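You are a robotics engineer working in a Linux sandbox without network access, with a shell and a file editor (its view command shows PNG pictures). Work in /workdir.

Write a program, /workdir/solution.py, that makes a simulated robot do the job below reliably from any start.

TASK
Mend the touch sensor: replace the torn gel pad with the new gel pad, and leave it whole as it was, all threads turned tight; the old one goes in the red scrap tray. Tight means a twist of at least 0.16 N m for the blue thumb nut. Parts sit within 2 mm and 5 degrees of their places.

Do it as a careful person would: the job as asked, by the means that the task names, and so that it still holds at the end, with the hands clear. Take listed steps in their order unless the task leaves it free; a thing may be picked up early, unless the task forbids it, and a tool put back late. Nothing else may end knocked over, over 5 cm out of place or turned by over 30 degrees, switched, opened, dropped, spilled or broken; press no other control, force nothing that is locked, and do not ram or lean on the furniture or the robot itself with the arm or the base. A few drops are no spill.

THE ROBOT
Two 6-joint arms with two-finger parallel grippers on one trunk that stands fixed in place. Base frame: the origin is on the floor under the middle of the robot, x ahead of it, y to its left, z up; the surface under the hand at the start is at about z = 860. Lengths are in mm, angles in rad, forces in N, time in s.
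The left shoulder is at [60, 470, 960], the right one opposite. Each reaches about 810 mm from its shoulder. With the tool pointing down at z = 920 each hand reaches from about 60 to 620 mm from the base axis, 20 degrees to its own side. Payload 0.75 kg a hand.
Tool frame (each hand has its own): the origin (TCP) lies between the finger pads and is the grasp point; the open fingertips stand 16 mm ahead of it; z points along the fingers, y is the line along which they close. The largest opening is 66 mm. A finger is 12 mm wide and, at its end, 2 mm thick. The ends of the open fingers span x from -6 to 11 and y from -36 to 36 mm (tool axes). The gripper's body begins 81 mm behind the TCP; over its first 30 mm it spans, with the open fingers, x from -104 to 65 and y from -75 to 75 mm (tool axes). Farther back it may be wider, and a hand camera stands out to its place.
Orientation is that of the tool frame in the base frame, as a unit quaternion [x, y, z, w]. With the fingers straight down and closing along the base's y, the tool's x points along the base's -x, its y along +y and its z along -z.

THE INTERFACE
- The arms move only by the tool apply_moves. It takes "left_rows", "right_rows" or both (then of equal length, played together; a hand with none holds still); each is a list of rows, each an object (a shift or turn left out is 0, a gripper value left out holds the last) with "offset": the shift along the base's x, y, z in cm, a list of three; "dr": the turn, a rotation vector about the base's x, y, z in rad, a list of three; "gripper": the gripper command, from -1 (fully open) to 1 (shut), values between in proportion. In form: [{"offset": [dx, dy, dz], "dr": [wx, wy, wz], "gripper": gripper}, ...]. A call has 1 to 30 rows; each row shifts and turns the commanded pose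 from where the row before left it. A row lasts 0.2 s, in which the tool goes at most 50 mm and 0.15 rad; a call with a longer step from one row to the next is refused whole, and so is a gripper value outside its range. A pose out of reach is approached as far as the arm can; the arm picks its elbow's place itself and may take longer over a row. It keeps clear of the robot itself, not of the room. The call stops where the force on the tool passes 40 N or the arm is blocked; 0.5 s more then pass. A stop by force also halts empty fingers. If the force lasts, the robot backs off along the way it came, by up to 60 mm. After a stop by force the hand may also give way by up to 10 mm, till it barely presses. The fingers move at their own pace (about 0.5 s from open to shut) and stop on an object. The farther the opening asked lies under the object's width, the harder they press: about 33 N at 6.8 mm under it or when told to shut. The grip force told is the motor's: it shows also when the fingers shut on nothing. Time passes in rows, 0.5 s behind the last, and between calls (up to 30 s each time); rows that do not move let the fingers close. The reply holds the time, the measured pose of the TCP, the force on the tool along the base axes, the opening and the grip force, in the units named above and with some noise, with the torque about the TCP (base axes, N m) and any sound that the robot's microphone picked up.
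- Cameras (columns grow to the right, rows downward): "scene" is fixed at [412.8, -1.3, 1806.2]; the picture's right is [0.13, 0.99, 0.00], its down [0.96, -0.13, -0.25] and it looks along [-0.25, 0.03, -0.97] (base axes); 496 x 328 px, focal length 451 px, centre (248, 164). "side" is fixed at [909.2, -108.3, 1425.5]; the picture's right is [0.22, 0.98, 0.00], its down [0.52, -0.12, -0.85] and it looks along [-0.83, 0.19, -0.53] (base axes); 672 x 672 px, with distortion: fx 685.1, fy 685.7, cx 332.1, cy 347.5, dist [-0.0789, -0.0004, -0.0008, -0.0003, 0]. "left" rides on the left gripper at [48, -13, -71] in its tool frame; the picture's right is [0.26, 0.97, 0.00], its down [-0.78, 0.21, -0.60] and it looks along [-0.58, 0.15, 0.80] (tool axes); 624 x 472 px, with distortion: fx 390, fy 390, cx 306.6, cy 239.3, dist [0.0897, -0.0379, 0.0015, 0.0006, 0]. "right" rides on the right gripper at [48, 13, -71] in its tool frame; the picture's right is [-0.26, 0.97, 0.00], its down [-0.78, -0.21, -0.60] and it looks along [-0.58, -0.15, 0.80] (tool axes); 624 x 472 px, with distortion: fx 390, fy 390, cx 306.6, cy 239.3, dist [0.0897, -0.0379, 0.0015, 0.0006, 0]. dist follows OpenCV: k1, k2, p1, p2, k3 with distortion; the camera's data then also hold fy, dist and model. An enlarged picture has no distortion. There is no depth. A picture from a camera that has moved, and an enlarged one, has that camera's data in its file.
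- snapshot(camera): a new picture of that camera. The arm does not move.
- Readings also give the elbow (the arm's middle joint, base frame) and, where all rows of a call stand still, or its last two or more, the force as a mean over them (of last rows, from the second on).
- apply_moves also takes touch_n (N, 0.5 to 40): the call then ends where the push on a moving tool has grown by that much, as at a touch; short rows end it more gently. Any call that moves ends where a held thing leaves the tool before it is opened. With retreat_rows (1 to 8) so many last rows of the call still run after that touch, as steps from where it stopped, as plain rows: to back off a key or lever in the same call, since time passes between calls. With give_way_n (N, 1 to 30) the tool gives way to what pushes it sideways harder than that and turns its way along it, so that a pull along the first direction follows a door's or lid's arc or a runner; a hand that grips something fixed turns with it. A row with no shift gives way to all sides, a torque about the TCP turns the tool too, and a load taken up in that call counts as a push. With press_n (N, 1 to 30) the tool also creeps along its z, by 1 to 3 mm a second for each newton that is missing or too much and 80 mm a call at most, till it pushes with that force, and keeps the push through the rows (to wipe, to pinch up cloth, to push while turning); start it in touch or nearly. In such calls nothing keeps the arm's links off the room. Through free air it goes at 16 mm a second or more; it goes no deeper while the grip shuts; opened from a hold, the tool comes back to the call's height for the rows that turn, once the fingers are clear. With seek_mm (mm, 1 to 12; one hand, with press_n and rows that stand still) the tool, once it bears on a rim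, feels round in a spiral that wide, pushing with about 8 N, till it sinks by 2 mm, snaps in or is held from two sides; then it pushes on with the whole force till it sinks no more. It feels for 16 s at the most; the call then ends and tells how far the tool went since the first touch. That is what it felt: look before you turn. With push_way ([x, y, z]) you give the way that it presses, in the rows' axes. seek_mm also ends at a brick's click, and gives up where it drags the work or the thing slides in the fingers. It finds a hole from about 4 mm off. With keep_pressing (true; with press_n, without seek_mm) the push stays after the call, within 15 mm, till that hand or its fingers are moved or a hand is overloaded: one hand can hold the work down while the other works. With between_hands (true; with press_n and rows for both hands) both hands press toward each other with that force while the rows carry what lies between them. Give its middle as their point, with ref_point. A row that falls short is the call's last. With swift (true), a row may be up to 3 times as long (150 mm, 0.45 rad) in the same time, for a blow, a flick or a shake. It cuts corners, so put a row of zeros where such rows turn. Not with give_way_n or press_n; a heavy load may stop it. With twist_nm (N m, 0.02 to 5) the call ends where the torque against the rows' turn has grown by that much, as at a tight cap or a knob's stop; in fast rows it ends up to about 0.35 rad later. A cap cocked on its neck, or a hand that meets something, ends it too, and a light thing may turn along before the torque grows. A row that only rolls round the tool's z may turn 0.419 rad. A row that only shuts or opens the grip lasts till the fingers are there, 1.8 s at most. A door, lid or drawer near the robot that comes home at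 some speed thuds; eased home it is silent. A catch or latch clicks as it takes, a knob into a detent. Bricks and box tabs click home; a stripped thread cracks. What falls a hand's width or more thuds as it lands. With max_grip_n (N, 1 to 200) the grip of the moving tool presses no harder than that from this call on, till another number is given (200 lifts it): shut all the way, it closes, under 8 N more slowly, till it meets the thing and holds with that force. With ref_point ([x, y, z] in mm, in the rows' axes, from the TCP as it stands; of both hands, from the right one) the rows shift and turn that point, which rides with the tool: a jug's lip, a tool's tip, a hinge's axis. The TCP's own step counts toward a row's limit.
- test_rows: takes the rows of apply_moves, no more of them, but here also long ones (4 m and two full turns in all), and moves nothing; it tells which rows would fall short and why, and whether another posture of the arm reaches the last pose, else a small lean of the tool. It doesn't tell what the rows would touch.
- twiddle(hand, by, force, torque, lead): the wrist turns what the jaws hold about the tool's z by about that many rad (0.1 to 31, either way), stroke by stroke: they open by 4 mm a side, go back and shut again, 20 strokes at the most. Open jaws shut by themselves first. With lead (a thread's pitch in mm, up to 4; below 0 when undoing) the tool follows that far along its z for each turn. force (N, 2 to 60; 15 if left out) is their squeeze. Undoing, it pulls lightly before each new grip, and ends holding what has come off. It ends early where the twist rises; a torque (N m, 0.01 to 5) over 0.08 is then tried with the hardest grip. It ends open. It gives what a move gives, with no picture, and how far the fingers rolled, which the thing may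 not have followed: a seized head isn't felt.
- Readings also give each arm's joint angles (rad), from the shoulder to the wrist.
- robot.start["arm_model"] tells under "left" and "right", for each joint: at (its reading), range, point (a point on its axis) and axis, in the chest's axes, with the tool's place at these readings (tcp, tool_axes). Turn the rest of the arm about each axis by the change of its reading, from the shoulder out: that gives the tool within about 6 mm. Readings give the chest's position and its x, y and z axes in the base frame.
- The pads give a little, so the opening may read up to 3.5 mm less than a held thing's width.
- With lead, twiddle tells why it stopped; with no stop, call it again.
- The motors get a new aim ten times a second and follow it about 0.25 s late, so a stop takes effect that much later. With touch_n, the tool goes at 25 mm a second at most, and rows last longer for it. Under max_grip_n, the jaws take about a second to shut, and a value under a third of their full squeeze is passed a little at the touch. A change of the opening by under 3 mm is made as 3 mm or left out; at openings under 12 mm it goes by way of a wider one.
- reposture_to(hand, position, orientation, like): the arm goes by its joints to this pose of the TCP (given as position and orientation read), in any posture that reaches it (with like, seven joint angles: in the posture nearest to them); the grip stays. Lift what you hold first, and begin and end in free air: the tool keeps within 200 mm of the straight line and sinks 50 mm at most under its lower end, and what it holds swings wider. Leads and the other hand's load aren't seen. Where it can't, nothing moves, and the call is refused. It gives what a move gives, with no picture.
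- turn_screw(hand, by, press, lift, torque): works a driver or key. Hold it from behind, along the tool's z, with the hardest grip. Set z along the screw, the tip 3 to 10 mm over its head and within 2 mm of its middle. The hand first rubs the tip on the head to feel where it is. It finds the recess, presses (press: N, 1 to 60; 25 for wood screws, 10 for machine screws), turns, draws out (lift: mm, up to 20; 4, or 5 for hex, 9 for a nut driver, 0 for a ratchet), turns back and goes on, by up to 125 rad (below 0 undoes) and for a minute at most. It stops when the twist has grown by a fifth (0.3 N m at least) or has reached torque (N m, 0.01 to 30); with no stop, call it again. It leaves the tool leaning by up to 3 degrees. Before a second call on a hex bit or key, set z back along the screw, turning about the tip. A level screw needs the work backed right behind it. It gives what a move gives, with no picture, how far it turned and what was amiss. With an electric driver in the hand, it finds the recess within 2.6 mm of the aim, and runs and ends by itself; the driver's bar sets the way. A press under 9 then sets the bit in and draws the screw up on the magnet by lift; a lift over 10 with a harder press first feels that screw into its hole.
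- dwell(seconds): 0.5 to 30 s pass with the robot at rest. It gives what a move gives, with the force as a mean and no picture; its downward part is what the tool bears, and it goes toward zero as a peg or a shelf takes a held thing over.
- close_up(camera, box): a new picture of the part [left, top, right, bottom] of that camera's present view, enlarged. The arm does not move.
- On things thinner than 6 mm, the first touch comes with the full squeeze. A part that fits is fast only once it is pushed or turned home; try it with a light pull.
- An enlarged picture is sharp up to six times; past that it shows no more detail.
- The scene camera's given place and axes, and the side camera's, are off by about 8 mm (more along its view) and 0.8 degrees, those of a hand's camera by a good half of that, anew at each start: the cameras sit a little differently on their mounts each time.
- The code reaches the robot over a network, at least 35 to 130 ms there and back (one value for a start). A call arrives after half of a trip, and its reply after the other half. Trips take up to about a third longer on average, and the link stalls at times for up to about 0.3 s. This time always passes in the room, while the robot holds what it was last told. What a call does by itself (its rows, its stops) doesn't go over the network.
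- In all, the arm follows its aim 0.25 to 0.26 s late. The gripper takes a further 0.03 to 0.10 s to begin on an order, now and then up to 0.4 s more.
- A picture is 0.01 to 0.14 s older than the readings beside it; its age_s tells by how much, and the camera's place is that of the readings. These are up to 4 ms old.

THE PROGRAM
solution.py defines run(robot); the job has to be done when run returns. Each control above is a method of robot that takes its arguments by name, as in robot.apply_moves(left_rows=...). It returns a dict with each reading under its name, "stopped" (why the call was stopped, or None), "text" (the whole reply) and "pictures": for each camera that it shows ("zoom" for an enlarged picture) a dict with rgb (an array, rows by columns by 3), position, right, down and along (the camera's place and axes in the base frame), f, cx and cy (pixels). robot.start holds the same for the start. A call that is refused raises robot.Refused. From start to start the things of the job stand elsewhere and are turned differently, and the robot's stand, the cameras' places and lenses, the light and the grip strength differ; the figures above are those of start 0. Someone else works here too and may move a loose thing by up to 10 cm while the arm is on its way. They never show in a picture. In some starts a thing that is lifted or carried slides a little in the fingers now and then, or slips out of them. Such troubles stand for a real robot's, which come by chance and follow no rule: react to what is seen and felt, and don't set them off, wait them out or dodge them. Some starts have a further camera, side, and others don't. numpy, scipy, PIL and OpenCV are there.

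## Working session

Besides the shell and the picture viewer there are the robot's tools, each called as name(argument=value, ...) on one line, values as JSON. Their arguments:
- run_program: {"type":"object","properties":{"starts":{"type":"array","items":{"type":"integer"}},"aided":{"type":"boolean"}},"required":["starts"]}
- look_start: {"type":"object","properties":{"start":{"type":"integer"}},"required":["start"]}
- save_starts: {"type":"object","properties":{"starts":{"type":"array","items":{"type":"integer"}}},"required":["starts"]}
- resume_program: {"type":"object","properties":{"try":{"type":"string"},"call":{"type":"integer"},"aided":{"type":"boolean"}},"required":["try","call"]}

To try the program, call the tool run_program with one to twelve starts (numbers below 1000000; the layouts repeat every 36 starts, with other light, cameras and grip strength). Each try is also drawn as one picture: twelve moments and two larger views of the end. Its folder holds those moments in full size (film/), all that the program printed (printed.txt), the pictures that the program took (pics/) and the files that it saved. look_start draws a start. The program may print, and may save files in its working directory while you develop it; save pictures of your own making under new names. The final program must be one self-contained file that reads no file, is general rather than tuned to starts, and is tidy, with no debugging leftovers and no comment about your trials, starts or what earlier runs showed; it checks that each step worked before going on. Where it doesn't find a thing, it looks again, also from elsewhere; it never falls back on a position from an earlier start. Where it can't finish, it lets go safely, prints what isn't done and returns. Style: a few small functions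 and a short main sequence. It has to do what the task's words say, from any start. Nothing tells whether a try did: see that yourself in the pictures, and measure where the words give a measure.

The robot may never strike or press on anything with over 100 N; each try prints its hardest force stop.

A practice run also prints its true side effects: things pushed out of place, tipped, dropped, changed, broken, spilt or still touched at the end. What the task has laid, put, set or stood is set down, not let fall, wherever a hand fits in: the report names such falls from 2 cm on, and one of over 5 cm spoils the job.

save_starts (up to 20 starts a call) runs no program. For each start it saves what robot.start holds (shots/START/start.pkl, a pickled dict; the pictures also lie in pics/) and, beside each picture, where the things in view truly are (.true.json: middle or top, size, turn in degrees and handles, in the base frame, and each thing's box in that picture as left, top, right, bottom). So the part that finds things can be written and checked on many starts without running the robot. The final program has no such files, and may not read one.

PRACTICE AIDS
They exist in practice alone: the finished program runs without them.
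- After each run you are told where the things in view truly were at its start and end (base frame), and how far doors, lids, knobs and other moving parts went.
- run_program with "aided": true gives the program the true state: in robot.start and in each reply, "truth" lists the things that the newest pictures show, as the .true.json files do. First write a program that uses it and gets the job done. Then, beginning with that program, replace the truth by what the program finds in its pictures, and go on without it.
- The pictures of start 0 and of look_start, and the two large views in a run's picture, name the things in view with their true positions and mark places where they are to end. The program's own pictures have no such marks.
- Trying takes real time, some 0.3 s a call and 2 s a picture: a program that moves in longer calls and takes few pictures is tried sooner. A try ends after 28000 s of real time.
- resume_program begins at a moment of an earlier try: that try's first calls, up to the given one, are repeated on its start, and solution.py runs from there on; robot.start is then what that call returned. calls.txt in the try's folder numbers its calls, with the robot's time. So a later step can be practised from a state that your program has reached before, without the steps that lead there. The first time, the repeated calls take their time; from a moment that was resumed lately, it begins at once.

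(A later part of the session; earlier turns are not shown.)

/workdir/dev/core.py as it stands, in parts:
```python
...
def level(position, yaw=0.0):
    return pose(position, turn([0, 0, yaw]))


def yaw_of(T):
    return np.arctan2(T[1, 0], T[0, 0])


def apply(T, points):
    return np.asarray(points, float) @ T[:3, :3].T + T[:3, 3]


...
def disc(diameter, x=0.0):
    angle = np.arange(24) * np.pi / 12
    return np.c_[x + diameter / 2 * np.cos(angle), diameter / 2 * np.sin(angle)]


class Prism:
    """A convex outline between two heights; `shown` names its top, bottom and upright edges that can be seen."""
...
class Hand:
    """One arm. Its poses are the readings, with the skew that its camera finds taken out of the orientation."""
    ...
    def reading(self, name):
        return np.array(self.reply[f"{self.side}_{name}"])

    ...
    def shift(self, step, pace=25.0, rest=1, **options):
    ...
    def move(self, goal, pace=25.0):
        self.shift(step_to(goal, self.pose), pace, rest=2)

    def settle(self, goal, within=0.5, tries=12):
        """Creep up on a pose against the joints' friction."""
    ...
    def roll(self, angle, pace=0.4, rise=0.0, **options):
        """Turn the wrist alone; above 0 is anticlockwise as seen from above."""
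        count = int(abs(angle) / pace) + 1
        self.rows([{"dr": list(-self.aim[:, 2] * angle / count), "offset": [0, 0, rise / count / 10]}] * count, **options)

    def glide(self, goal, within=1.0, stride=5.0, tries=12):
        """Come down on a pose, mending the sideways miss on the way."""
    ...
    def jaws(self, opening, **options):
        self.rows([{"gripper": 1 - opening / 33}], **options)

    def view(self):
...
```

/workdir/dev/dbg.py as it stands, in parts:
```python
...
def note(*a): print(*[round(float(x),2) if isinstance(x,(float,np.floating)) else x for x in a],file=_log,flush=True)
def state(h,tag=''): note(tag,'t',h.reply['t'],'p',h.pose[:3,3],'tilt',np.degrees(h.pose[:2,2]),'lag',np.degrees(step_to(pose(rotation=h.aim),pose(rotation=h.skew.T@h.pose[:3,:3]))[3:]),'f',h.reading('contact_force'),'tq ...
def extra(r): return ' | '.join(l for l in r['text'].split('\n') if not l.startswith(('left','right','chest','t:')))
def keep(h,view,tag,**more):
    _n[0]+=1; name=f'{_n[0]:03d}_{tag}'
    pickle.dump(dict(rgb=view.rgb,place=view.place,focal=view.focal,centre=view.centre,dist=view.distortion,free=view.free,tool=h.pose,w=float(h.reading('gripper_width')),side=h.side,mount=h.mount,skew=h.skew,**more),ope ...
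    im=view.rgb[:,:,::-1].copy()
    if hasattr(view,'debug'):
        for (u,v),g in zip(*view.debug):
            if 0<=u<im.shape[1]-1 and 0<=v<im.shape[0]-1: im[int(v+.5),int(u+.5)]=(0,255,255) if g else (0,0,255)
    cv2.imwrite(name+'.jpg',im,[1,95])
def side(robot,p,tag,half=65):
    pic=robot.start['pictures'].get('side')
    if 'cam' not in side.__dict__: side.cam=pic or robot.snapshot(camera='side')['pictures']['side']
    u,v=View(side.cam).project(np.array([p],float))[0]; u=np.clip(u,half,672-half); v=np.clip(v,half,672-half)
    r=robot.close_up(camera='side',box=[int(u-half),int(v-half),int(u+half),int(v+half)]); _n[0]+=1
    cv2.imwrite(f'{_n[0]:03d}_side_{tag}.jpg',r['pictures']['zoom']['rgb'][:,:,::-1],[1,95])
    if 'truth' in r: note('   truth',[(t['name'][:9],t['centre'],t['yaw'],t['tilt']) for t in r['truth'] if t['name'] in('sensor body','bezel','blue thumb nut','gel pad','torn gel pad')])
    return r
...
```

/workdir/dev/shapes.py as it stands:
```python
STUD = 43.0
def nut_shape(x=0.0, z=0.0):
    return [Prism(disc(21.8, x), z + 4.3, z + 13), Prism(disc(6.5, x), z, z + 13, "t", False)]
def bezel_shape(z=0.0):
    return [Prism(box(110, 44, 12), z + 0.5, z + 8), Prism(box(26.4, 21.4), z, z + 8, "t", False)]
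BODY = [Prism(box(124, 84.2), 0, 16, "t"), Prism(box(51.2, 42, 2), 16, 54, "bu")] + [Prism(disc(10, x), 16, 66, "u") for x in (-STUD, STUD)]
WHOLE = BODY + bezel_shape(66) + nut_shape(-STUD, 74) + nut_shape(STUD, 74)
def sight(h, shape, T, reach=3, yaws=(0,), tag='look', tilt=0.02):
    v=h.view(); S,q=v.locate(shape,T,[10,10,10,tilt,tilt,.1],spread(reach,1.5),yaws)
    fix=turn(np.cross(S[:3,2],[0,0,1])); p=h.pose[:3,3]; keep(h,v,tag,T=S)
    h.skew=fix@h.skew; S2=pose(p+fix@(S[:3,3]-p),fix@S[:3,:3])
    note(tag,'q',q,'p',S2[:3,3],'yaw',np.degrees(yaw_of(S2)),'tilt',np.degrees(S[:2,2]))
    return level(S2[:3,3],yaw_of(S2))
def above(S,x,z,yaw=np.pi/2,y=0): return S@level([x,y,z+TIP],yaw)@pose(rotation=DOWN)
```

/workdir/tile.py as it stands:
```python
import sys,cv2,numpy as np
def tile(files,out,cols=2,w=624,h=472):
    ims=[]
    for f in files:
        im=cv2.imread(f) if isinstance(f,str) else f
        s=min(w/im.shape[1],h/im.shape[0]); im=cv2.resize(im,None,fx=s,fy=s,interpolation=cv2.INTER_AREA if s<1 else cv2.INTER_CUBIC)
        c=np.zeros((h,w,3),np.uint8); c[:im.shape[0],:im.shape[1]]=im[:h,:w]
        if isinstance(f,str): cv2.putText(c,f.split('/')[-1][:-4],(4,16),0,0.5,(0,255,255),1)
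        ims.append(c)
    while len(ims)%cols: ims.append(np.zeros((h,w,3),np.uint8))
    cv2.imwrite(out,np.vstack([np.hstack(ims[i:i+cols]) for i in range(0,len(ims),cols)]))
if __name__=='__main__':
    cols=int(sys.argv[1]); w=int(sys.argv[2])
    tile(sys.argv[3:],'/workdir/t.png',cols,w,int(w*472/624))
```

```bash
cd /workdir; d=$(ls -d runs/* | tail -1); echo $d; cut -c1-260 $d/log.txt | sed 's/  */ /g' | head -82
```

```text
runs/011_start0
left mount [-2.36 -0.99 3.64] 1.0
look q 0.89 p [326.68 56.92 856.36] yaw -113.75 tilt [-2.83 -3. ]
look q 0.94 p [326.86 57.3 857.35] yaw -113.87 tilt [-0.03 0.04]
look q 0.84 p [324.32 59.17 858.24] yaw -114.61 tilt [ 0.01 -0.03]
 t 10.2 p [343.2 95.5 972.2] tilt [-0.68 1.13] lag [-1.41 -1.13 -0.1 ] f [ 3.9 -6.7 -0.3] tq [0.11 0.13 0.04] w 66.0 gf 0.0 q6 0.55 
 glide [ -0.87 2.56 -18.46]
 glide [ -0.07 1.26 -14.76]
 glide [ 0.83 0.36 -9.66]
 glide [-0.07 0.66 -7.96]
 glide [ 0.23 -0.64 -2.16]
 t 15.1 p [342.1 98.8 954.2] tilt [-0.52 0.74] lag [-1.03 -0.97 0.05] f [ 3.1 -3.8 0.1] tq [0.06 0.1 0.02] w 34.0 gf 0.1 q6 0.55 
wound t 17.5 p [342.7 100.9 954.8] tilt [-0.45 1.13] lag [-1.39 -0.88 -0.34] f [-0.1 -1.6 -0.6] tq [-0.03 0.03 0. ] w 34.0 gf 0.0 q6 -2.7 
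shut t 18.4 p [341.8 99.4 955. ] tilt [-0.55 1.15] lag [-1.44 -1. 0.13] f [-1.3 0.5 -0.3] tq [-0.14 0. 0. ] w 21.0 gf 32.6 q6 -2.7 
slow t 19.5 p [341.8 99.3 955. ] tilt [-0.42 1.06] lag [-1.38 -0.91 0.77] f [ 0.3 -0.9 1.4] tq [-0.12 0.06 -0.11] w 21.2 gf 33.0 q6 -2.61 
slow t 20.5 p [341.7 99.3 955. ] tilt [-0.52 1.03] lag [-1.37 -1.03 1.12] f [-1. 0.5 0.9] tq [-0.21 -0.07 -0.11] w 21.2 gf 32.7 q6 -2.52 
slow t 21.5 p [341.7 99.3 955. ] tilt [-0.39 1.11] lag [-1.44 -0.89 0.95] f [ 1.6 -2.6 -0.5] tq [-0.06 0.09 -0.12] w 21.2 gf 33.4 q6 -2.42 
slow t 22.5 p [341.4 99.4 955.1] tilt [-0.49 1.1 ] lag [-1.43 -0.99 0.92] f [-0.2 2.8 -0.4] tq [-0.26 -0.16 -0.09] w 21.2 gf 33.1 q6 -2.31 
slow t 23.6 p [341.4 99.3 955.1] tilt [-0.59 1.1 ] lag [-1.43 -1.08 0.79] f [ 0.5 0.3 -0.7] tq [-0.19 -0.06 -0.1 ] w 21.2 gf 33.1 q6 -2.21 
turned t 26.7 p [341.8 100.2 955.2] tilt [-0.4 0.96] lag [-1.28 -0.89 0.81] f [-0.3 -0.9 1. ] tq [-0.2 0. -0.05] w 21.0 gf 33.0 q6 2.7 
back t 31.0 p [342.3 100.7 955.9] tilt [-0.49 1.02] lag [-1.3 -0.93 -0.19] f [-0.7 0.6 0.2] tq [ 0.06 0.02 -0.03] w 32.0 gf 0.1 q6 -2.69 
shut t 32.6 p [341.6 99.9 956.1] tilt [-0.48 1.02] lag [-1.31 -0.94 0.17] f [-2.5 3. -0.4] tq [-0.04 -0.06 -0.02] w 21.8 gf 9.8 q6 -2.69 
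turned t 35.9 p [342.1 100.3 956.4] tilt [-0.39 0.95] lag [-1.26 -0.87 0.59] f [-2.8 2.9 -0.2] tq [-0.15 -0.05 -0.04] w 21.8 gf 9.4 q6 2.69 
back t 40.2 p [341.9 100.3 956.2] tilt [-0.41 0.88] lag [-1.15 -0.84 -0.27] f [0.3 0.5 0.1] tq [-0.02 0.05 0.06] w 31.8 gf 0.1 q6 -2.69 
shut t 41.8 p [341.6 100. 956.2] tilt [-0.41 0.76] lag [-1.06 -0.88 0.43] f [ 0.8 -0.6 0.5] tq [0.08 0.06 0.02] w 21.5 gf 9.7 q6 -2.7 
turned t 45.2 p [341.3 102.1 957.1] tilt [-0.58 1.26] lag [-1.57 -1.06 0.59] f [-3.5 3.6 4.1] tq [-0.1 0.03 0.01] w 20.5 gf 9.6 q6 2.69 
back t 49.5 p [341.7 100.9 956.8] tilt [-0.4 0.88] lag [-1.16 -0.84 -0.16] f [-2.3 3.7 -1.5] tq [-0.13 -0.07 0. ] w 32.5 gf 0.1 q6 -2.69 
shut t 51.0 p [341.5 100.4 956.9] tilt [-0.39 0.87] lag [-1.17 -0.85 0.31] f [-0.2 -0.7 0.1] tq [0.05 0.08 0. ] w 20.8 gf 9.2 q6 -2.7 
turned t 54.9 p [341.6 100.5 957.3] tilt [-0.47 0.87] lag [-1.17 -0.95 0.44] f [-2.2 2.8 -0.1] tq [-0.15 0.04 -0.07] w 20.2 gf 9.3 q6 2.69 
back t 59.0 p [342.5 100.5 957.4] tilt [-0.3 0.85] lag [-1.12 -0.73 -0.3 ] f [-1.9 3. -2.1] tq [-0.1 -0.13 -0.04] w 32.2 gf 0.0 q6 -2.69 
shut t 60.6 p [342.2 100. 957.5] tilt [-0.16 0.81] lag [-1.11 -0.63 0.43] f [-0.9 1.2 -1.2] tq [-0.09 0.05 -0.03] w 21.0 gf 10.1 q6 -2.7 
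turned t 64.5 p [341.5 100.2 957.7] tilt [-0.23 0.81] lag [-1.12 -0.71 0.59] f [ 0.3 -0.6 4.3] tq [ 0.16 0.12 -0.01] w 20.2 gf 10.0 q6 2.7 
back t 68.8 p [341.4 100.6 957.4] tilt [-0.4 0.88] lag [-1.16 -0.84 -0.16] f [-1.8 1.1 0.1] tq [0.06 0.05 0.04] w 32.2 gf 0.0 q6 -2.69 
shut t 70.3 p [341.8 100.2 957.4] tilt [-0.31 0.73] lag [-1.02 -0.77 0.18] f [-1. 1.7 -0.6] tq [-0.06 0.03 0.01] w 21.0 gf 9.5 q6 -2.7 
turned t 73.8 p [341.5 100.3 957.8] tilt [-0.38 0.79] lag [-1.1 -0.85 0.49] f [-0.4 0.1 1. ] tq [ 0.03 0.19 -0.01] w 20.5 gf 9.4 q6 2.69 
back t 78.1 p [342. 100.3 957.8] tilt [-0.43 0.77] lag [-1.05 -0.87 -0.1 ] f [-2.7 3.5 -1.5] tq [-0.08 0.02 0. ] w 32.5 gf 0.0 q6 -2.69 
shut t 79.7 p [342.4 99.9 958.1] tilt [-0.18 0.82] lag [-1.11 -0.63 0.13] f [-1.6 2.2 0.2] tq [ 0. -0.06 -0.02] w 21.0 gf 10.3 q6 -2.7 
turned t 83.6 p [342.1 100.4 958.4] tilt [-0.31 0.89] lag [-1.18 -0.77 0.24] f [-1.1 0.8 2. ] tq [ 0.16 0.07 -0.02] w 20.2 gf 9.8 q6 2.7 
back t 87.8 p [341.5 100.3 957.8] tilt [-0.33 0.74] lag [-1.01 -0.76 -0.29] f [-2.9 3.3 -1.2] tq [-0.09 -0.09 -0.03] w 32.2 gf 0.0 q6 -2.69 
 truth [('sensor bo', [323.0, 61.0, 900.0], -110.0, 0), ('gel pad', [405.0, 241.0, 873.0], -85.0, 0), ('bezel', [322.0, 61.0, 930.0], -109.0, 1), ('blue thum', [338.0, 101.0, 946.0], -101.0, 0), ('blue thum', [308.0, 20.0, 940.0], -110.0, 0), ('torn gel ', [
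shut t 89.4 p [341.9 100. 957.8] tilt [-0.3 0.73] lag [-1.03 -0.77 0.43] f [ 1. -0.3 0.1] tq [0.09 0.11 0.02] w 20.5 gf 9.0 q6 -2.7 
turned t 92.9 p [341.6 100.1 957.8] tilt [-0.14 0.73] lag [-1.05 -0.62 0.57] f [-0.3 0.5 0.8] tq [0.05 0.04 0.04] w 20.2 gf 9.3 q6 2.7 
back t 95.6 p [341.5 99.6 957.6] tilt [-0.22 0.56] lag [-0.85 -0.66 0.07] f [-0.3 0.9 -0.1] tq [-0.03 -0.04 -0.03] w 32.2 gf 0.1 q6 0.55 
 truth [('sensor bo', [323.0, 61.0, 900.0], -110.0, 0), ('gel pad', [405.0, 241.0, 873.0], -85.0, 0), ('bezel', [322.0, 61.0, 930.0], -109.0, 1), ('blue thum', [338.0, 101.0, 946.0], -147.0, 0), ('blue thum', [308.0, 20.0, 940.0], -110.0, 0), ('torn gel ', [
3
 t 97.9 p [341.9 99.1 957.7] tilt [-0.11 0.41] lag [-1.08 -0.7 0.14] f [-3. 3.7 -0.5] tq [ 0.01 -0.01 0.03] w 32.2 gf 0.0 q6 0.54 
grip t 99.0 p [342.7 99.9 957.7] tilt [-0.09 0.52] lag [-1.19 -0.68 0.12] f [-2.6 3.5 0.1] tq [ 0.08 -0.01 -0.01] w 21.0 gf 33.0 q6 0.53 
lifted t 101.5 p [343.8 98.3 985.2] tilt [-0.35 0.93] lag [-1.59 -0.94 -0.01] f [ 0.4 1. -2.9] tq [-0.11 -0.08 -0.01] w 21.0 gf 32.7 q6 0.53 
 truth [('sensor bo', [323.0, 60.0, 900.0], -110.0, 0), ('gel pad', [405.0, 241.0, 873.0], -85.0, 0), ('bezel', [322.0, 60.0, 930.0], -110.0, 1), ('blue thum', [339.0, 99.0, 974.0], -149.0, 1), ('blue thum', [308.0, 20.0, 940.0], -110.0, 0), ('torn gel ', [3
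 glide [ 1. -0.9 -16.36]
 glide [ 0.6 -0.9 -11.66]
 glide [ 0. 0. -6.36]
 glide [-0.1 0.4 -2.26]
over t 108.4 p [300.3 199.5 889.6] tilt [ 0.63 -1.04] lag [ 0.02 -0.25 0.25] f [ 0.5 -0.8 2.2] tq [0.1 0.12 0.02] w 21.0 gf 33.6 q6 0.49 
down t 109.5 p [300.3 199.9 885.7] tilt [ 0.63 -1.04] lag [ 0.02 -0.25 0.14] f [ 0.3 -1. 1.9] tq [0.09 0.18 0.05] w 21.0 gf 33.0 q6 0.5 
down t 110.4 p [300.6 199.6 881.7] tilt [ 0.63 -1.04] lag [ 0.02 -0.25 0.14] f [0.3 0. 2.4] tq [0.11 0.13 0.05] w 21.0 gf 32.7 q6 0.5 
down t 111.4 p [300.6 199.3 878.5] tilt [ 0.63 -1.04] lag [ 0.02 -0.25 0.14] f [0.2 0.5 8.6] tq [0.17 0.21 0.05] w 21.0 gf 32.8 q6 0.5 
down t 112.3 p [301.3 199.2 878.2] tilt [ 0.92 -1.34] lag [0.32 0.04 0.27] f [-3. 2.9 17.4] tq [0.13 0.16 0.01] w 21.0 gf 33.1 q6 0.5 
down t 113.3 p [301.6 198.9 877.8] tilt [ 1.14 -1.39] lag [0.37 0.26 0.27] f [-3.8 4.4 21.8] tq [0.12 0.21 0. ] w 21.0 gf 33.3 q6 0.5 
down t 114.2 p [302.7 197.6 875.5] tilt [ 1.41 -1.8 ] lag [0.77 0.52 0.4 ] f [-1.8 3.1 21.6] tq [ 0.2 0.25 -0.01] w 20.5 gf 32.7 q6 0.5 
released t 115.2 p [298.9 190. 875.6] tilt [ 1.79 -2.74] lag [1.65 0.9 1.13] f [-3.1 -2.1 20.1] tq [0.44 0.12 0.1 ] w 40.0 gf 0.0 q6 0.5 
 truth [('sensor bo', [323.0, 60.0, 900.0], -110.0, 0), ('gel pad', [405.0, 241.0, 873.0], -85.0, 0), ('bezel', [322.0, 60.0, 930.0], -110.0, 1), ('blue thum', [298.0, 198.0, 866.0], -139.0, 0), ('blue thum', [308.0, 20.0, 940.0], -110.0, 0), ('torn gel ', [
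look q 0.95 p [326.15 58.78 857.54] yaw -112.22 tilt [-0.39 -0.04]
 glide [ 2.18 -1.12 -7.96]
 glide [ 1.48 0.48 -5.56]
look q 0.75 p [327.97 58.24 857.78] yaw -112.34 tilt [0.11 0.19]
 t 124.2 p [309.1 18. 979.5] tilt [ 0.21 -0.1 ] lag [-0.55 -0.3 0.4 ] f [ 0. -2. 2.2] tq [0.13 0.06 0.01] w 66.0 gf 0.0 q6 0.7 
 glide [ 2.03 -0.13 -25.62]
 glide [ 0.63 0.77 -23.02]
 glide [ 0.73 0.17 -16.22]
 glide [ 0.43 0.67 -12.62]
 glide [ 0.43 -1.03 -5.52]
 glide [-0.07 0.17 -2.32]
 glide [-0.67 -0.23 0.68]
 glide [-0.77 -0.23 2.88]
 glide [-0.77 -0.23 2.98]
 glide [-0.77 -0.33 3.08]
 glide [-0.77 -0.33 3.28]
 glide [-0.77 -0.33 3.38]
 t 134.4 p [312.4 18.8 949.5] tilt [0.12 0.03] lag [-0.68 -0.39 0.39] f [0.3 0.8 0.7] tq [ 0.06 0.07 -0.01] w 34.0 gf 0.0 q6 0.71 
wound t 136.8 p [311.8 18.4 948.3] tilt [0.02 0.47] lag [-1.08 -0.46 -0.33] f [ 0.5 -0.8 2. ] tq [0.06 0.09 0.02] w 34.0 gf 0.0 q6 -2.69 
shut t 137.8 p [312. 18.2 948.3] tilt [0.14 0.42] lag [-1.05 -0.36 0. ] f [-1.4 4.4 -0.1] tq [-0.19 0.04 0.04] w 20.5 gf 32.8 q6 -2.69 
slow t 138.7 p [312.1 18.2 948.3] tilt [0.18 0.39] lag [-1.06 -0.35 0.58] f [-0.8 4.4 0.1] tq [-0.17 -0.1 -0.04] w 20.5 gf 33.2 q6 -2.6 
```

```bash
cd /workdir; d=runs/011_start0; cut -c1-330 $d/log.txt | sed 's/  */ /g' | sed -n '83,125p' | cut -c1-290; ls $d/*.jpg | head -30; python3 tile.py 4 420 $(ls $d/*.jpg | sed -n '7,12p;16,23p')
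```

```text
slow t 139.7 p [312.1 18.3 948.3] tilt [0.07 0.31] lag [-0.96 -0.45 0.39] f [-2.1 4.3 -1. ] tq [-0.11 -0.1 -0.05] w 20.2 gf 33.1 q6 -2.5 
slow t 140.7 p [312.2 18.3 948.3] tilt [0. 0.33] lag [-0.99 -0.52 0.49] f [-0.6 3. 0.7] tq [-0.12 -0.02 -0.04] w 20.2 gf 32.7 q6 -2.4 
slow t 141.6 p [312.2 18.4 948.3] tilt [-0.06 0.35] lag [-1.01 -0.58 0.54] f [ 0. 3. -0.3] tq [-0.09 0.02 -0.04] w 20.2 gf 33.6 q6 -2.3 
slow t 142.6 p [312.3 18.5 948.3] tilt [-0.11 0.37] lag [-1.04 -0.64 0.74] f [-1.6 5.2 0.1] tq [-0.16 -0.12 -0.07] w 20.2 gf 33.3 q6 -2.21 
turned t 145.7 p [311.4 18. 948.6] tilt [0.22 0.3 ] lag [-0.98 -0.31 0.74] f [ 1.4 -0.2 0.1] tq [-0.08 0.23 -0.04] w 19.8 gf 33.6 q6 2.7 
back t 150.1 p [311. 19.4 948.6] tilt [0.18 0.53] lag [-1.14 -0.3 -0.31] f [-0.7 0.3 0.5] tq [0.11 0.06 0. ] w 31.8 gf 0.0 q6 -2.69 
shut t 155.6 p [310.7 18.4 948.4] tilt [0.08 0.56] lag [-1.18 -0.41 -0.21] f [-3.4 5.4 -2.1] tq [-0.24 -0.02 0.03] w 22.2 gf 9.5 q6 -2.69 
turned t 159.0 p [311.7 19.5 948.7] tilt [0.17 0.35] lag [-1.02 -0.36 0.62] f [-1.7 1. 3.2] tq [-0.03 0.13 -0.01] w 20.2 gf 9.6 q6 2.68 
back t 163.3 p [310.5 19.3 948.4] tilt [-0.01 0.71] lag [-1.32 -0.48 -0.46] f [-2.8 3.7 0.5] tq [ 0.07 -0.05 -0.01] w 32.2 gf 0.1 q6 -2.69 
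shut t 164.8 p [310.7 19. 948.4] tilt [-0.17 0.52] lag [-1.16 -0.68 0.16] f [-1.7 3.1 1.8] tq [-0.05 -0.05 -0.03] w 21.5 gf 10.2 q6 -2.7 
turned t 168.7 p [311.8 19.3 948. ] tilt [0.15 0.53] lag [-1.19 -0.37 0.53] f [-1.4 2.2 4.2] tq [ 0.02 -0.04 -0.04] w 21.2 gf 9.5 q6 2.7 
back t 172.8 p [311.9 19.8 949. ] tilt [-0.01 0.71] lag [-1.33 -0.49 -0.29] f [-1.8 3.7 -0.1] tq [-0.01 0. 0.01] w 32.2 gf 0.0 q6 -2.69 
shut t 174.4 p [310.7 19. 949. ] tilt [-0.14 0.63] lag [-1.27 -0.65 0.22] f [-1.7 3.9 1.9] tq [-0.06 -0.1 0. ] w 21.8 gf 9.8 q6 -2.7 
turned t 177.8 p [311.7 19.4 948.7] tilt [0.07 0.77] lag [-1.44 -0.46 0.74] f [-3.3 4.3 3.5] tq [-0.12 0.01 -0.03] w 21.5 gf 9.5 q6 2.69 
back t 182.1 p [312.1 19.6 948.3] tilt [0.17 0.54] lag [-1.14 -0.3 -0.5 ] f [-3.7 6.5 -0.4] tq [-0.09 -0.04 0. ] w 31.5 gf 0.3 q6 -2.69 
shut t 183.8 p [310.8 18.8 948.4] tilt [-0.1 0.74] lag [-1.37 -0.6 0.1 ] f [-1.2 1.9 0.2] tq [ 0.01 -0.02 -0.02] w 21.5 gf 10.4 q6 -2.7 
turned t 187.2 p [311.6 19.2 948.5] tilt [0.31 0.69] lag [-1.35 -0.21 0.47] f [-2.7 4.4 1.4] tq [-0.1 0.09 -0.02] w 21.5 gf 10.4 q6 2.69 
back t 191.5 p [311.8 20.1 948. ] tilt [0.03 0.83] lag [-1.43 -0.45 -0.51] f [-2. 4.7 1.1] tq [0.02 0.04 0.04] w 32.0 gf 0.8 q6 -2.69 
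shut t 193.1 p [310.4 19.2 948.2] tilt [-0.02 0.59] lag [-1.23 -0.53 0.22] f [-2. 3.2 1.2] tq [ 0.11 -0.02 -0.02] w 20.8 gf 10.2 q6 -2.7 
turned t 196.4 p [311.5 19.2 948.3] tilt [0.16 0.52] lag [-1.2 -0.37 0.72] f [-2.3 5. 2.1] tq [-0.1 0. -0.03] w 20.2 gf 9.9 q6 2.69 
back t 200.9 p [312.1 19.5 948.9] tilt [0.07 0.56] lag [-1.19 -0.42 -0.09] f [-0.3 0.1 1. ] tq [0.1 0.02 0.02] w 32.2 gf 0.1 q6 -2.69 
shut t 202.5 p [311.3 18.5 948.6] tilt [-0.07 0.48] lag [-1.12 -0.57 0.13] f [-1. 1. 0.4] tq [ 0.06 -0.03 -0.02] w 21.5 gf 10.1 q6 -2.7 
turned t 205.8 p [311.5 18.9 948.6] tilt [0.16 0.36] lag [-1.04 -0.37 0.86] f [-1.7 4.9 0.2] tq [-0.21 0. -0.03] w 21.5 gf 10.0 q6 2.69 
back t 210.3 p [312.1 18.7 948.6] tilt [-0.04 0.61] lag [-1.22 -0.53 -0.29] f [-0.6 2.5 0.6] tq [-0.05 0.05 0.04] w 31.5 gf 0.0 q6 -2.69 
 truth [('sensor bo', [322.0, 60.0, 900.0], -110.0, 0), ('gel pad', [405.0, 241.0, 873.0], -85.0, 0), ('bezel', [322.0, 59.0, 930.0], -111.0, 0), ('blue thum', [298.0, 198.0, 866.0], -139.0, 0), ('blue thum', [308.0, 20.0, 945.0], -74.0, 0), ('torn gel ', [322.0, 60.0, 923.0], -110.0, 0)]
shut t 211.9 p [311.7 18.3 948.5] tilt [-0.03 0.6 ] lag [-1.23 -0.54 0.08] f [ 1.5 -2. 4.8] tq [0.15 0.09 0.07] w 21.5 gf 9.0 q6 -2.69 
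turned t 215.7 p [311.7 18.7 948.3] tilt [0.24 0.44] lag [-1.11 -0.29 0.75] f [0.3 0.6 0.5] tq [ 0.01 -0.1 -0.01] w 21.5 gf 9.5 q6 2.69 
back t 218.2 p [307.2 15.9 947.9] tilt [-0.1 0.07] lag [-0.71 -0.61 0.21] f [-1.8 1.1 1.6] tq [ 0.02 -0.06 0.03] w 32.5 gf 0.2 q6 0.72 
 truth [('sensor bo', [322.0, 60.0, 900.0], -110.0, 0), ('gel pad', [405.0, 241.0, 873.0], -85.0, 0), ('bezel', [323.0, 60.0, 930.0], -110.0, 1), ('blue thum', [298.0, 198.0, 866.0], -139.0, 0), ('blue thum', [308.0, 20.0, 946.0], -128.0, 0), ('torn gel ', [323.0, 60.0, 923.0], -110.0, 0)]
3
 t 220.9 p [311.5 18. 959.3] tilt [0.06 0.27] lag [-1.27 -0.8 0.23] f [-1.5 3.4 -2.5] tq [-0.09 -0.05 0. ] w 32.5 gf 0.0 q6 0.7 
grip t 221.9 p [311.6 18.1 959.4] tilt [-0.05 0.3 ] lag [-1.29 -0.91 0.11] f [ 0.3 -0.8 0.1] tq [-0.01 -0.03 0. ] w 20.0 gf 33.3 q6 0.7 
lifted t 224.6 p [311.6 16.7 990.1] tilt [-0.16 0.32] lag [-1.32 -1.02 0.22] f [-0.2 -0.2 -2. ] tq [-0.17 -0.02 -0.03] w 0.0 gf 23.5 q6 0.69 stopped in row 10 (left hand): the held thing left the tool; the commanded pose is now the measured one
 truth [('sensor bo', [317.0, 45.0, 900.0], -109.0, 0), ('gel pad', [405.0, 241.0, 873.0], -85.0, 0), ('bezel', [318.0, 46.0, 930.0], -109.0, 0), ('blue thum', [298.0, 198.0, 866.0], -139.0, 0), ('blue thum', [303.0, 5.0, 946.0], -134.0, 0), ('torn gel ', [318.0, 46.0, 923.0], -109.0, 0)]
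 glide [ 0.5 0.8 -18.02]
 glide [ 0.5 0.3 -14.02]
 glide [ 0.8 -0.2 -9.82]
 glide [ 0.7 -0.4 -4.72]
over t 232.2 p [345. 199.8 889.4] tilt [ 0.29 -0.94] lag [-0.64 -1.14 0.33] f [-0.4 -0.2 2. ] tq [0.06 0.13 0.04] w 0.0 gf 23.8 q6 0.44 
down t 233.2 p [345.3 199.9 886.2] tilt [ 0.4 -0.96] lag [-0.61 -1.03 0.33] f [ 0.7 -1.2 2.7] tq [0.1 0.12 0.04] w 0.0 gf 23.5 q6 0.44 
down t 234.2 p [345.3 199.8 882.2] tilt [ 0.47 -1.21] lag [-0.37 -0.96 0.34] f [ 0.3 -1.7 1. ] tq [ 0.13 0.08 -0.02] w 0.0 gf 23.1 q6 0.44 
down t 235.1 p [345.1 200.5 878.3] tilt [ 0.47 -1.21] lag [-0.37 -0.96 0.34] f [ 0. -0.9 1.5] tq [ 0.09 0.08 -0.02] w 0.0 gf 23.5 q6 0.44 
down t 236.1 p [345.4 200.1 875.4] tilt [ 0.47 -1.21] lag [-0.37 -0.96 0.34] f [-0.4 0.3 7.3] tq [0.14 0.17 0. ] w 0.0 gf 23.8 q6 0.44 
runs/011_start0/001_look.jpg
runs/011_start0/002_look.jpg
runs/011_start0/003_look.jpg
runs/011_start0/004_around.jpg
runs/011_start0/005_side_tw.jpg
runs/011_start0/006_side_tw.jpg
runs/011_start0/007_loose.jpg
runs/011_start0/008_nut_held.jpg
runs/011_start0/009_side_up.jpg
runs/011_start0/010_over_table.jpg
runs/011_start0/011_nut_table.jpg
runs/011_start0/012_side_parked.jpg
runs/011_start0/013_look.jpg
runs/011_start0/014_look.jpg
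runs/011_start0/015_around.jpg
runs/011_start0/016_side_tw.jpg
runs/011_start0/017_side_tw.jpg
runs/011_start0/018_loose.jpg
runs/011_start0/019_nut_held.jpg
runs/011_start0/020_side_up.jpg
runs/011_start0/021_over_table.jpg
runs/011_start0/022_nut_table.jpg
runs/011_start0/023_side_parked.jpg
runs/011_start0/024_look.jpg
runs/011_start0/025_look.jpg
runs/011_start0/026_bezel_around.jpg
runs/011_start0/027_bezel_grip.jpg
runs/011_start0/028_bezel_held.jpg
runs/011_start0/029_side_up.jpg
runs/011_start0/030_over_table.jpg
```

View /workdir/t.png

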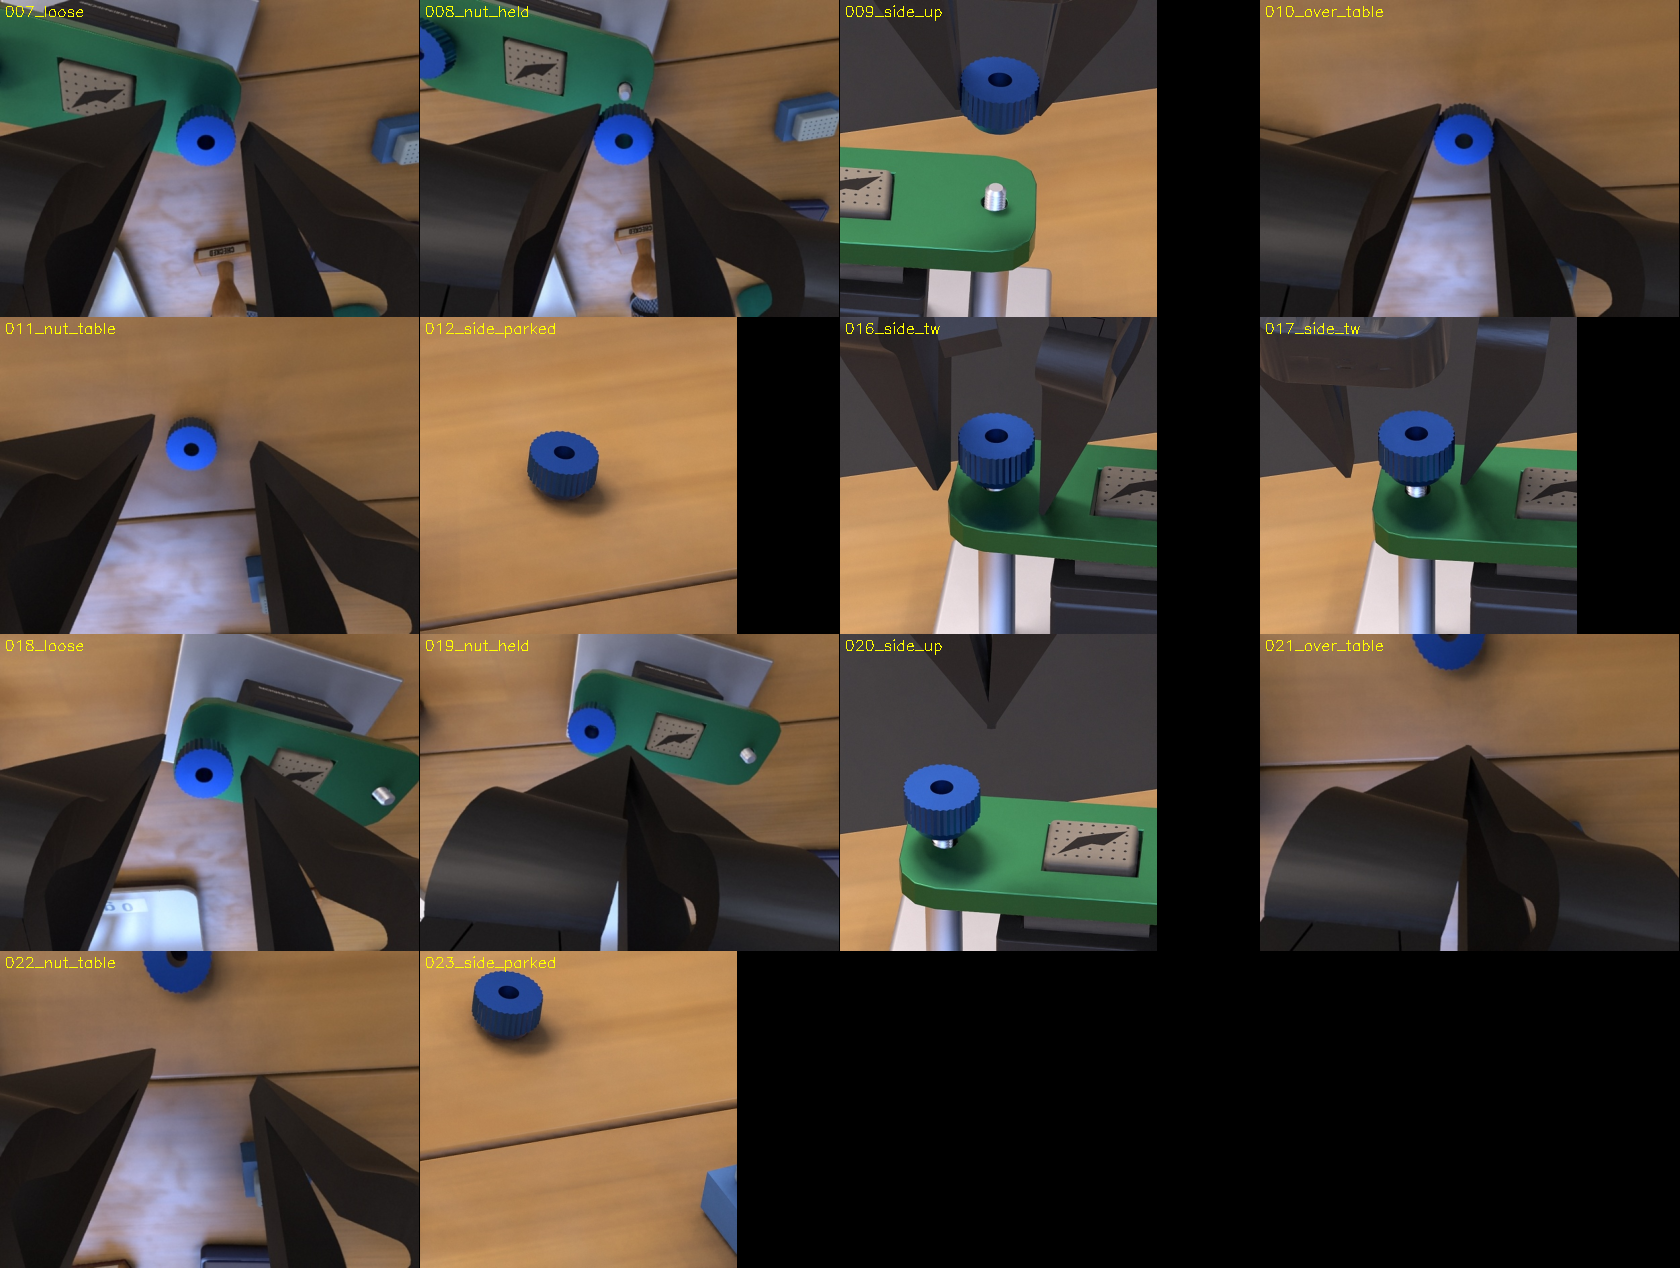

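```bash
cd /workdir; grep -n "218\.\|220\.\|221\." runs/011_start0/calls.txt; cat >> dev/dbg.py <<'E'
def revive(robot,start,pkl):
    now=robot.start; first=pickle.load(open(f'/workdir/shots/{start}/start.pkl','rb')); k=pickle.load(open(pkl,'rb'))
    class Fake: pass
    f=Fake(); f.start=first; hs=[Hand(f,s) for s in('left','right')]
    for h in hs:
        h.robot=robot; h.reply=now if 'left_position' in now else robot.dwell(seconds=.5); h.aim=Rotation.from_quat(h.reading('orientation')).as_matrix()
        if h.side==k['side']: h.mount,h.skew=k['mount'],k['skew']
    if 'side' in first['pictures']: side.cam=first['pictures']['side']
    return hs
def q6(h): return float(h.reading('joint angles')[6])
E
cat > dev/e8.py <<'E'
def lower(L,P,z,yaw,name):
    L.move(above(P,0,110,yaw)); L.move(above(P,0,z+14,yaw)); state(L,'over')
    L.shift([0,0,-30],3,rest=0,touch_n=5); state(L,'touched'); note(extra(L.reply))
def run(robot):
    L,R=revive(robot,0,'/workdir/runs/011_start0/015_around.pkl')
    S=level([327.97,58.24,857.78],np.radians(-112.34)); x=STUD
    L.settle(above(S,x,82),1); q0=q6(L); state(L)
    L.jaws(0,max_grip_n=2); state(L,'weak'); L.shift([0,0,20],3); state(L,'test lift'); note(extra(L.reply)); side(robot,apply(S,[x,0,95]),'test',40)
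    L.jaws(32); L.settle(above(S,x,95),1); L.glide(above(S,x,84),1); L.shift([0,0,4]); state(L)
    L.roll(-2.9-q6(L)); L.jaws(0,max_grip_n=12); L.roll(2.9-q6(L)); L.jaws(32); L.roll(q0-q6(L)); state(L)
    L.jaws(0,max_grip_n=2); state(L,'weak'); L.shift([0,0,20],3); state(L,'test lift'); note(extra(L.reply)); side(robot,apply(S,[x,0,95]),'test',40)
    if L.reading('gripper_width')<15: return
    L.jaws(0,max_grip_n=200); state(L,'firm'); L.shift([0,0,15]); keep(L,L.view(),'nut_held')
    P=level([345,200,S[2,3]],yaw_of(S)); lower(L,P,4,np.pi/2,'nut')
    L.jaws(40); state(L,'released'); L.shift([0,0,40]); keep(L,L.view(),'nut_table'); L.shift([0,0,80])
    shape=BODY+bezel_shape(66)+[Prism(disc(6,x),74,81,'tu') for x in(-STUD,STUD)]
    L.jaws(66); L.move(above(S,0,130)); S=sight(L,shape,S)
    L.move(above(S,0,100,0)); L.glide(above(S,0,95,0),2); S=sight(L,shape,S,tilt=.003); L.jaws(56)
    L.glide(above(S,0,68,0),1,7); L.shift([0,0,4]); state(L); keep(L,L.view(),'bezel_around')
    L.jaws(0); state(L,'grip'); keep(L,L.view(),'bezel_grip'); L.shift([0,0,40],3); state(L,'lifted'); keep(L,L.view(),'bezel_held'); side(robot,apply(S,[0,0,80]),'up',65)
    P=level([310,300,S[2,3]],yaw_of(S)); lower(L,P,2,0,'bezel')
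    L.jaws(60); state(L,'released'); L.shift([0,0,60]); keep(L,L.view(),'bezel_table'); L.shift([0,0,70]); side(robot,apply(P,[0,0,5]),'parked',65)
    L.jaws(66)
    for yaw,y in((np.pi/2,0),(np.pi/2,20),(np.pi,0),(0,0)):
        L.move(above(S,0,115,yaw,y)); keep(L,L.view(),'open_sensor',T=S)
    side(robot,apply(S,[0,0,60]),'open',55)
E
cat dev/core.py dev/dbg.py dev/shapes.py dev/e8.py > solution.py
```

```text
141:141 218.2 s apply_moves
142:142 218.3 s close_up
144:144 220.0 s apply_moves
145:145 220.9 s apply_moves
146:146 220.9 s snapshot
147:147 221.9 s apply_moves
```

resume_program(try="runs/011_start0", call=145, aided=true)

```text
start 0: the program ran to its end; ended at 313 s after 77 calls; force stops 0; side effects: none; picture: runs/012_start0/film.png
truly, at the start (base frame, mm): sensor body middle [323.0, 59.0, 900.0], turned -112.0 degrees; gel pad middle [405.0, 241.0, 873.0], turned -85.0 degrees; bezel middle [323.0, 59.0, 930.0], turned -112.0 degrees; blue thumb nut middle [338.0, 99.0, 940.0], turned -112.0 degrees; blue thumb nut middle [307.0, 19.0, 940.0], turned -112.0 degrees; torn gel pad middle [323.0, 59.0, 923.0], turned -112.0 degrees; red scrap tray top [298.0, -195.0, 864.0], turned -63.0 degrees; scrap tray middle [298.0, -195.0, 873.0], turned -63.0 degrees; ink pad middle [540.0, 240.0, 866.0], turned -94.0 degrees; kitchen scale tare button middle [507.0, -142.0, 879.0], slid to -0.0 (shut 0.0, open 2.0); rubber stamp middle [540.0, 100.0, 899.0], turned -82.0 degrees; stapler arm middle [551.0, 430.0, 901.0], turned to -0.0 degrees (shut 0.0, open 9.0); stapler middle [550.0, 430.0, 876.0], turned -15.0 degrees; kitchen scale middle [595.0, -90.0, 869.0], turned -92.0 degrees; mug middle [700.0, 280.0, 907.0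], turned 110.0 degrees; pen pot middle [695.0, 110.0, 909.0], turned -90.0 degrees
truly, at the end (base frame, mm): sensor body middle [322.0, 60.0, 900.0], turned -110.0 degrees; gel pad middle [405.0, 241.0, 873.0], turned -85.0 degrees; bezel middle [306.0, 300.0, 864.0], turned -108.0 degrees; blue thumb nut middle [298.0, 198.0, 866.0], turned -139.0 degrees; blue thumb nut middle [345.0, 199.0, 866.0], turned -87.0 degrees; torn gel pad middle [322.0, 61.0, 923.0], turned -110.0 degrees; red scrap tray top [298.0, -195.0, 864.0], turned -63.0 degrees; rubber stamp middle [540.0, 100.0, 899.0], turned -82.0 degrees; scrap tray middle [298.0, -195.0, 873.0], turned -63.0 degrees; kitchen scale tare button middle [507.0, -142.0, 879.0], slid to -0.0 (shut 0.0, open 2.0); ink pad middle [540.0, 240.0, 866.0], turned -94.0 degrees; spray trigger middle [493.0, -662.0, 1060.0], turned to -0.0 degrees (shut 0.0, open 17.0); kitchen scale middle [595.0, -90.0, 869.0], turned -92.0 degrees; pen pot middle [695.0, 110.0, 909.0], turned -90.0 degrees; spray bottle middle [493.0, -700.0, 959.0], turned -90.0 degrees; notepad middle [600.0, -320.0, 864.0], turned -87.0 degrees
truly, parts that move: kitchen scale tare button slides from 0 (shut) to 2 (open) mm: -0 at the start, -0 to -0 on the way, -0 at the end; stapler arm turns from 0 (shut) to 9 (open) degrees: -0 at the start, -0 to -0 on the way, -0 at the end; spray trigger turns from 0 (shut) to 17 (open) degrees: -0 at the start, -0 to -0 on the way, -0 at the end
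```

```bash
cd /workdir; d=$(ls -d runs/* | tail -1); echo $d; cut -c1-300 $d/log.txt | sed 's/  */ /g' | grep -v glide | head -82; python3 tile.py 4 420 $(ls $d/*.jpg | tail -16)
```

```text
runs/012_start0
 t 222.4 p [311.5 18.4 953.8] tilt [-0.05 0.29] lag [0. 0. 0.] f [ 2.7 -5.8 1.5] tq [ 0.11 0.1 -0.01] w 32.5 gf 0.0 q6 0.7 
weak t 224.0 p [311.5 18.3 953.7] tilt [0.06 0.27] lag [0.02 0.11 0. ] f [ 2.4 -2.6 1. ] tq [0.16 0.05 0.03] w 20.8 gf 5.2 q6 0.7 
test lift t 226.9 p [310.8 18.3 971. ] tilt [-0.12 0.54] lag [-0.25 -0.07 -0.01] f [ 0.2 -1.2 -0.4] tq [ 0.01 0.08 -0.01] w 0.0 gf 8.9 q6 0.7 stopped in row 8 (left hand): the held thing left the tool; the commanded pose is now the measured one
stopped in row 8 (left hand): the held thing left the tool; the commanded pose is now the measured one
 truth [('sensor bo', [322.0, 60.0, 900.0], -110.0, 0), ('gel pad', [405.0, 241.0, 873.0], -85.0, 0), ('bezel', [323.0, 61.0, 930.0], -110.0, 0), ('blue thum', [298.0, 198.0, 866.0], -139.0, 0), ('blue thum', [308.0, 20.0, 946.0], -132.0, 0), ('torn gel ', [323.0, 60.0, 923.0], -110.0, 0)]
 t 239.5 p [312. 19.6 959.1] tilt [-0.09 0.07] lag [-1.15 -0.56 0.12] f [-0.3 0.8 -2.3] tq [-0.13 -0.12 -0.01] w 32.0 gf 0.0 q6 0.7 
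 t 250.6 p [310.2 17.4 961.5] tilt [0.12 0.04] lag [-1.1 -0.34 -0.29] f [ 4.1 -8.8 0.4] tq [0.11 0.08 0.03] w 32.0 gf 0.1 q6 0.71 
weak t 252.2 p [310.9 18.8 961.8] tilt [0.01 0.06] lag [-1.13 -0.45 -0.18] f [-0.1 0.5 0.5] tq [-0.16 -0.16 0.02] w 20.8 gf 2.1 q6 0.71 
test lift t 254.3 p [310.8 18.8 979.2] tilt [-0.02 -0.05] lag [-1.01 -0.47 -0.29] f [-0.9 1. -2.3] tq [-0.12 -0.03 0.02] w 20.8 gf 2.6 q6 0.7 

 truth [('sensor bo', [322.0, 60.0, 900.0], -110.0, 0), ('gel pad', [405.0, 241.0, 873.0], -85.0, 0), ('bezel', [323.0, 61.0, 930.0], -110.0, 0), ('blue thum', [298.0, 198.0, 866.0], -139.0, 0), ('blue thum', [308.0, 20.0, 964.0], -90.0, 0), ('torn gel ', [323.0, 60.0, 923.0], -110.0, 0)]
firm t 255.7 p [310.8 18.7 979.7] tilt [-0.01 -0.06] lag [-1.02 -0.48 0.05] f [ 0.9 -1.6 -1.5] tq [ 0. 0. -0.02] w 19.8 gf 31.8 q6 0.7 
over t 261.0 p [344.6 202.1 900.7] tilt [ 0.67 -1.36] lag [ 0.8 -0.08 -0.1 ] f [ 0.4 -0.3 2.2] tq [ 0.09 0.13 -0.01] w 19.8 gf 31.3 q6 0.43 
touched t 263.4 p [346.3 200.3 882.2] tilt [ 0.92 -1.3 ] lag [0.72 0.16 0.01] f [ 2.4 -1.9 3.7] tq [-0.03 0.04 0. ] w 19.8 gf 31.7 q6 0.44 stopped in row 9 (left hand): the force on the tool changed by as much as was asked; the commanded pose now lies on the row's line, as far along as the tool 
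stopped in row 9 (left hand): the force on the tool changed by as much as was asked; the commanded pose now lies on the row's line, as far along as the tool got
released t 264.4 p [344.8 200.7 882.5] tilt [ 0.64 -0.89] lag [ 0.33 -0.11 -0.14] f [ 0.3 0.8 -0.3] tq [-0.13 -0.05 0.02] w 39.8 gf 0.1 q6 0.45 
look q 0.87 p [328.99 59.24 857.81] yaw -112.43 tilt [1.25 0.15]
look q 0.78 p [327.98 60.7 857.34] yaw -112.67 tilt [-0.47 0.39]
 t 281.3 p [328.1 61.4 940.7] tilt [-1.93 0.59] lag [-0.24 -1.55 0.02] f [-3.8 4. -1.2] tq [-0.11 -0.09 0.01] w 55.8 gf 0.1 q6 -0.95 
grip t 282.8 p [327.9 61.5 940.6] tilt [-2.03 0.53] lag [-0.17 -1.64 0.02] f [-1.7 2.4 0.4] tq [ 0.06 -0.01 0.01] w 43.2 gf 32.6 q6 -0.95 
lifted t 286.4 p [327.4 61.9 970.6] tilt [-2.64 1.64] lag [-1.29 -2.25 -0.08] f [-0.7 1.5 -3.1] tq [-0.1 -0.07 0.02] w 43.2 gf 32.9 q6 -0.96 
 truth [('sensor bo', [322.0, 60.0, 900.0], -110.0, 0), ('gel pad', [405.0, 241.0, 873.0], -85.0, 0), ('bezel', [322.0, 61.0, 960.0], -110.0, 1), ('blue thum', [298.0, 198.0, 866.0], -139.0, 0), ('blue thum', [345.0, 199.0, 866.0], -87.0, 0), ('torn gel ', [322.0, 61.0, 923.0], -110.0, 0)]
over t 291.5 p [309.5 302.4 895.1] tilt [ 0.46 -1.14] lag [ 0.7 -1.46 0.27] f [ 0.3 -1.1 1.9] tq [0.09 0.14 0.04] w 43.2 gf 32.5 q6 -1.32 
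touched t 293.8 p [309.2 303.2 876.8] tilt [ 0.33 -0.94] lag [ 0.52 -1.58 -0.16] f [-1.2 0.9 -1.9] tq [-0.09 -0.13 0.05] w 43.2 gf 32.6 q6 -1.31 stopped in row 9 (left hand): the force on the tool changed by as much as was asked; the commanded pose now lies on the row's line, as far along as the t
stopped in row 9 (left hand): the force on the tool changed by as much as was asked; the commanded pose now lies on the row's line, as far along as the tool got
released t 294.8 p [309.4 303.8 877. ] tilt [ 0.49 -0.55] lag [ 0.14 -1.42 -0.17] f [-0.1 -0.1 0.3] tq [-0.07 -0.15 -0.02] w 60.2 gf 0.0 q6 -1.3 
 truth [('sensor bo', [322.0, 60.0, 900.0], -110.0, 0), ('gel pad', [405.0, 241.0, 873.0], -85.0, 0), ('bezel', [306.0, 300.0, 864.0], -108.0, 0), ('blue thum', [298.0, 198.0, 866.0], -139.0, 0), ('blue thum', [345.0, 199.0, 866.0], -87.0, 0), ('torn gel ', [322.0, 61.0, 923.0], -110.0, 0)]
 truth [('sensor bo', [322.0, 60.0, 900.0], -110.0, 0), ('gel pad', [405.0, 241.0, 873.0], -85.0, 0), ('bezel', [306.0, 300.0, 864.0], -108.0, 0), ('blue thum', [298.0, 198.0, 866.0], -139.0, 0), ('blue thum', [345.0, 199.0, 866.0], -87.0, 0), ('torn gel ', [322.0, 61.0, 923.0], -110.0, 0)]
```

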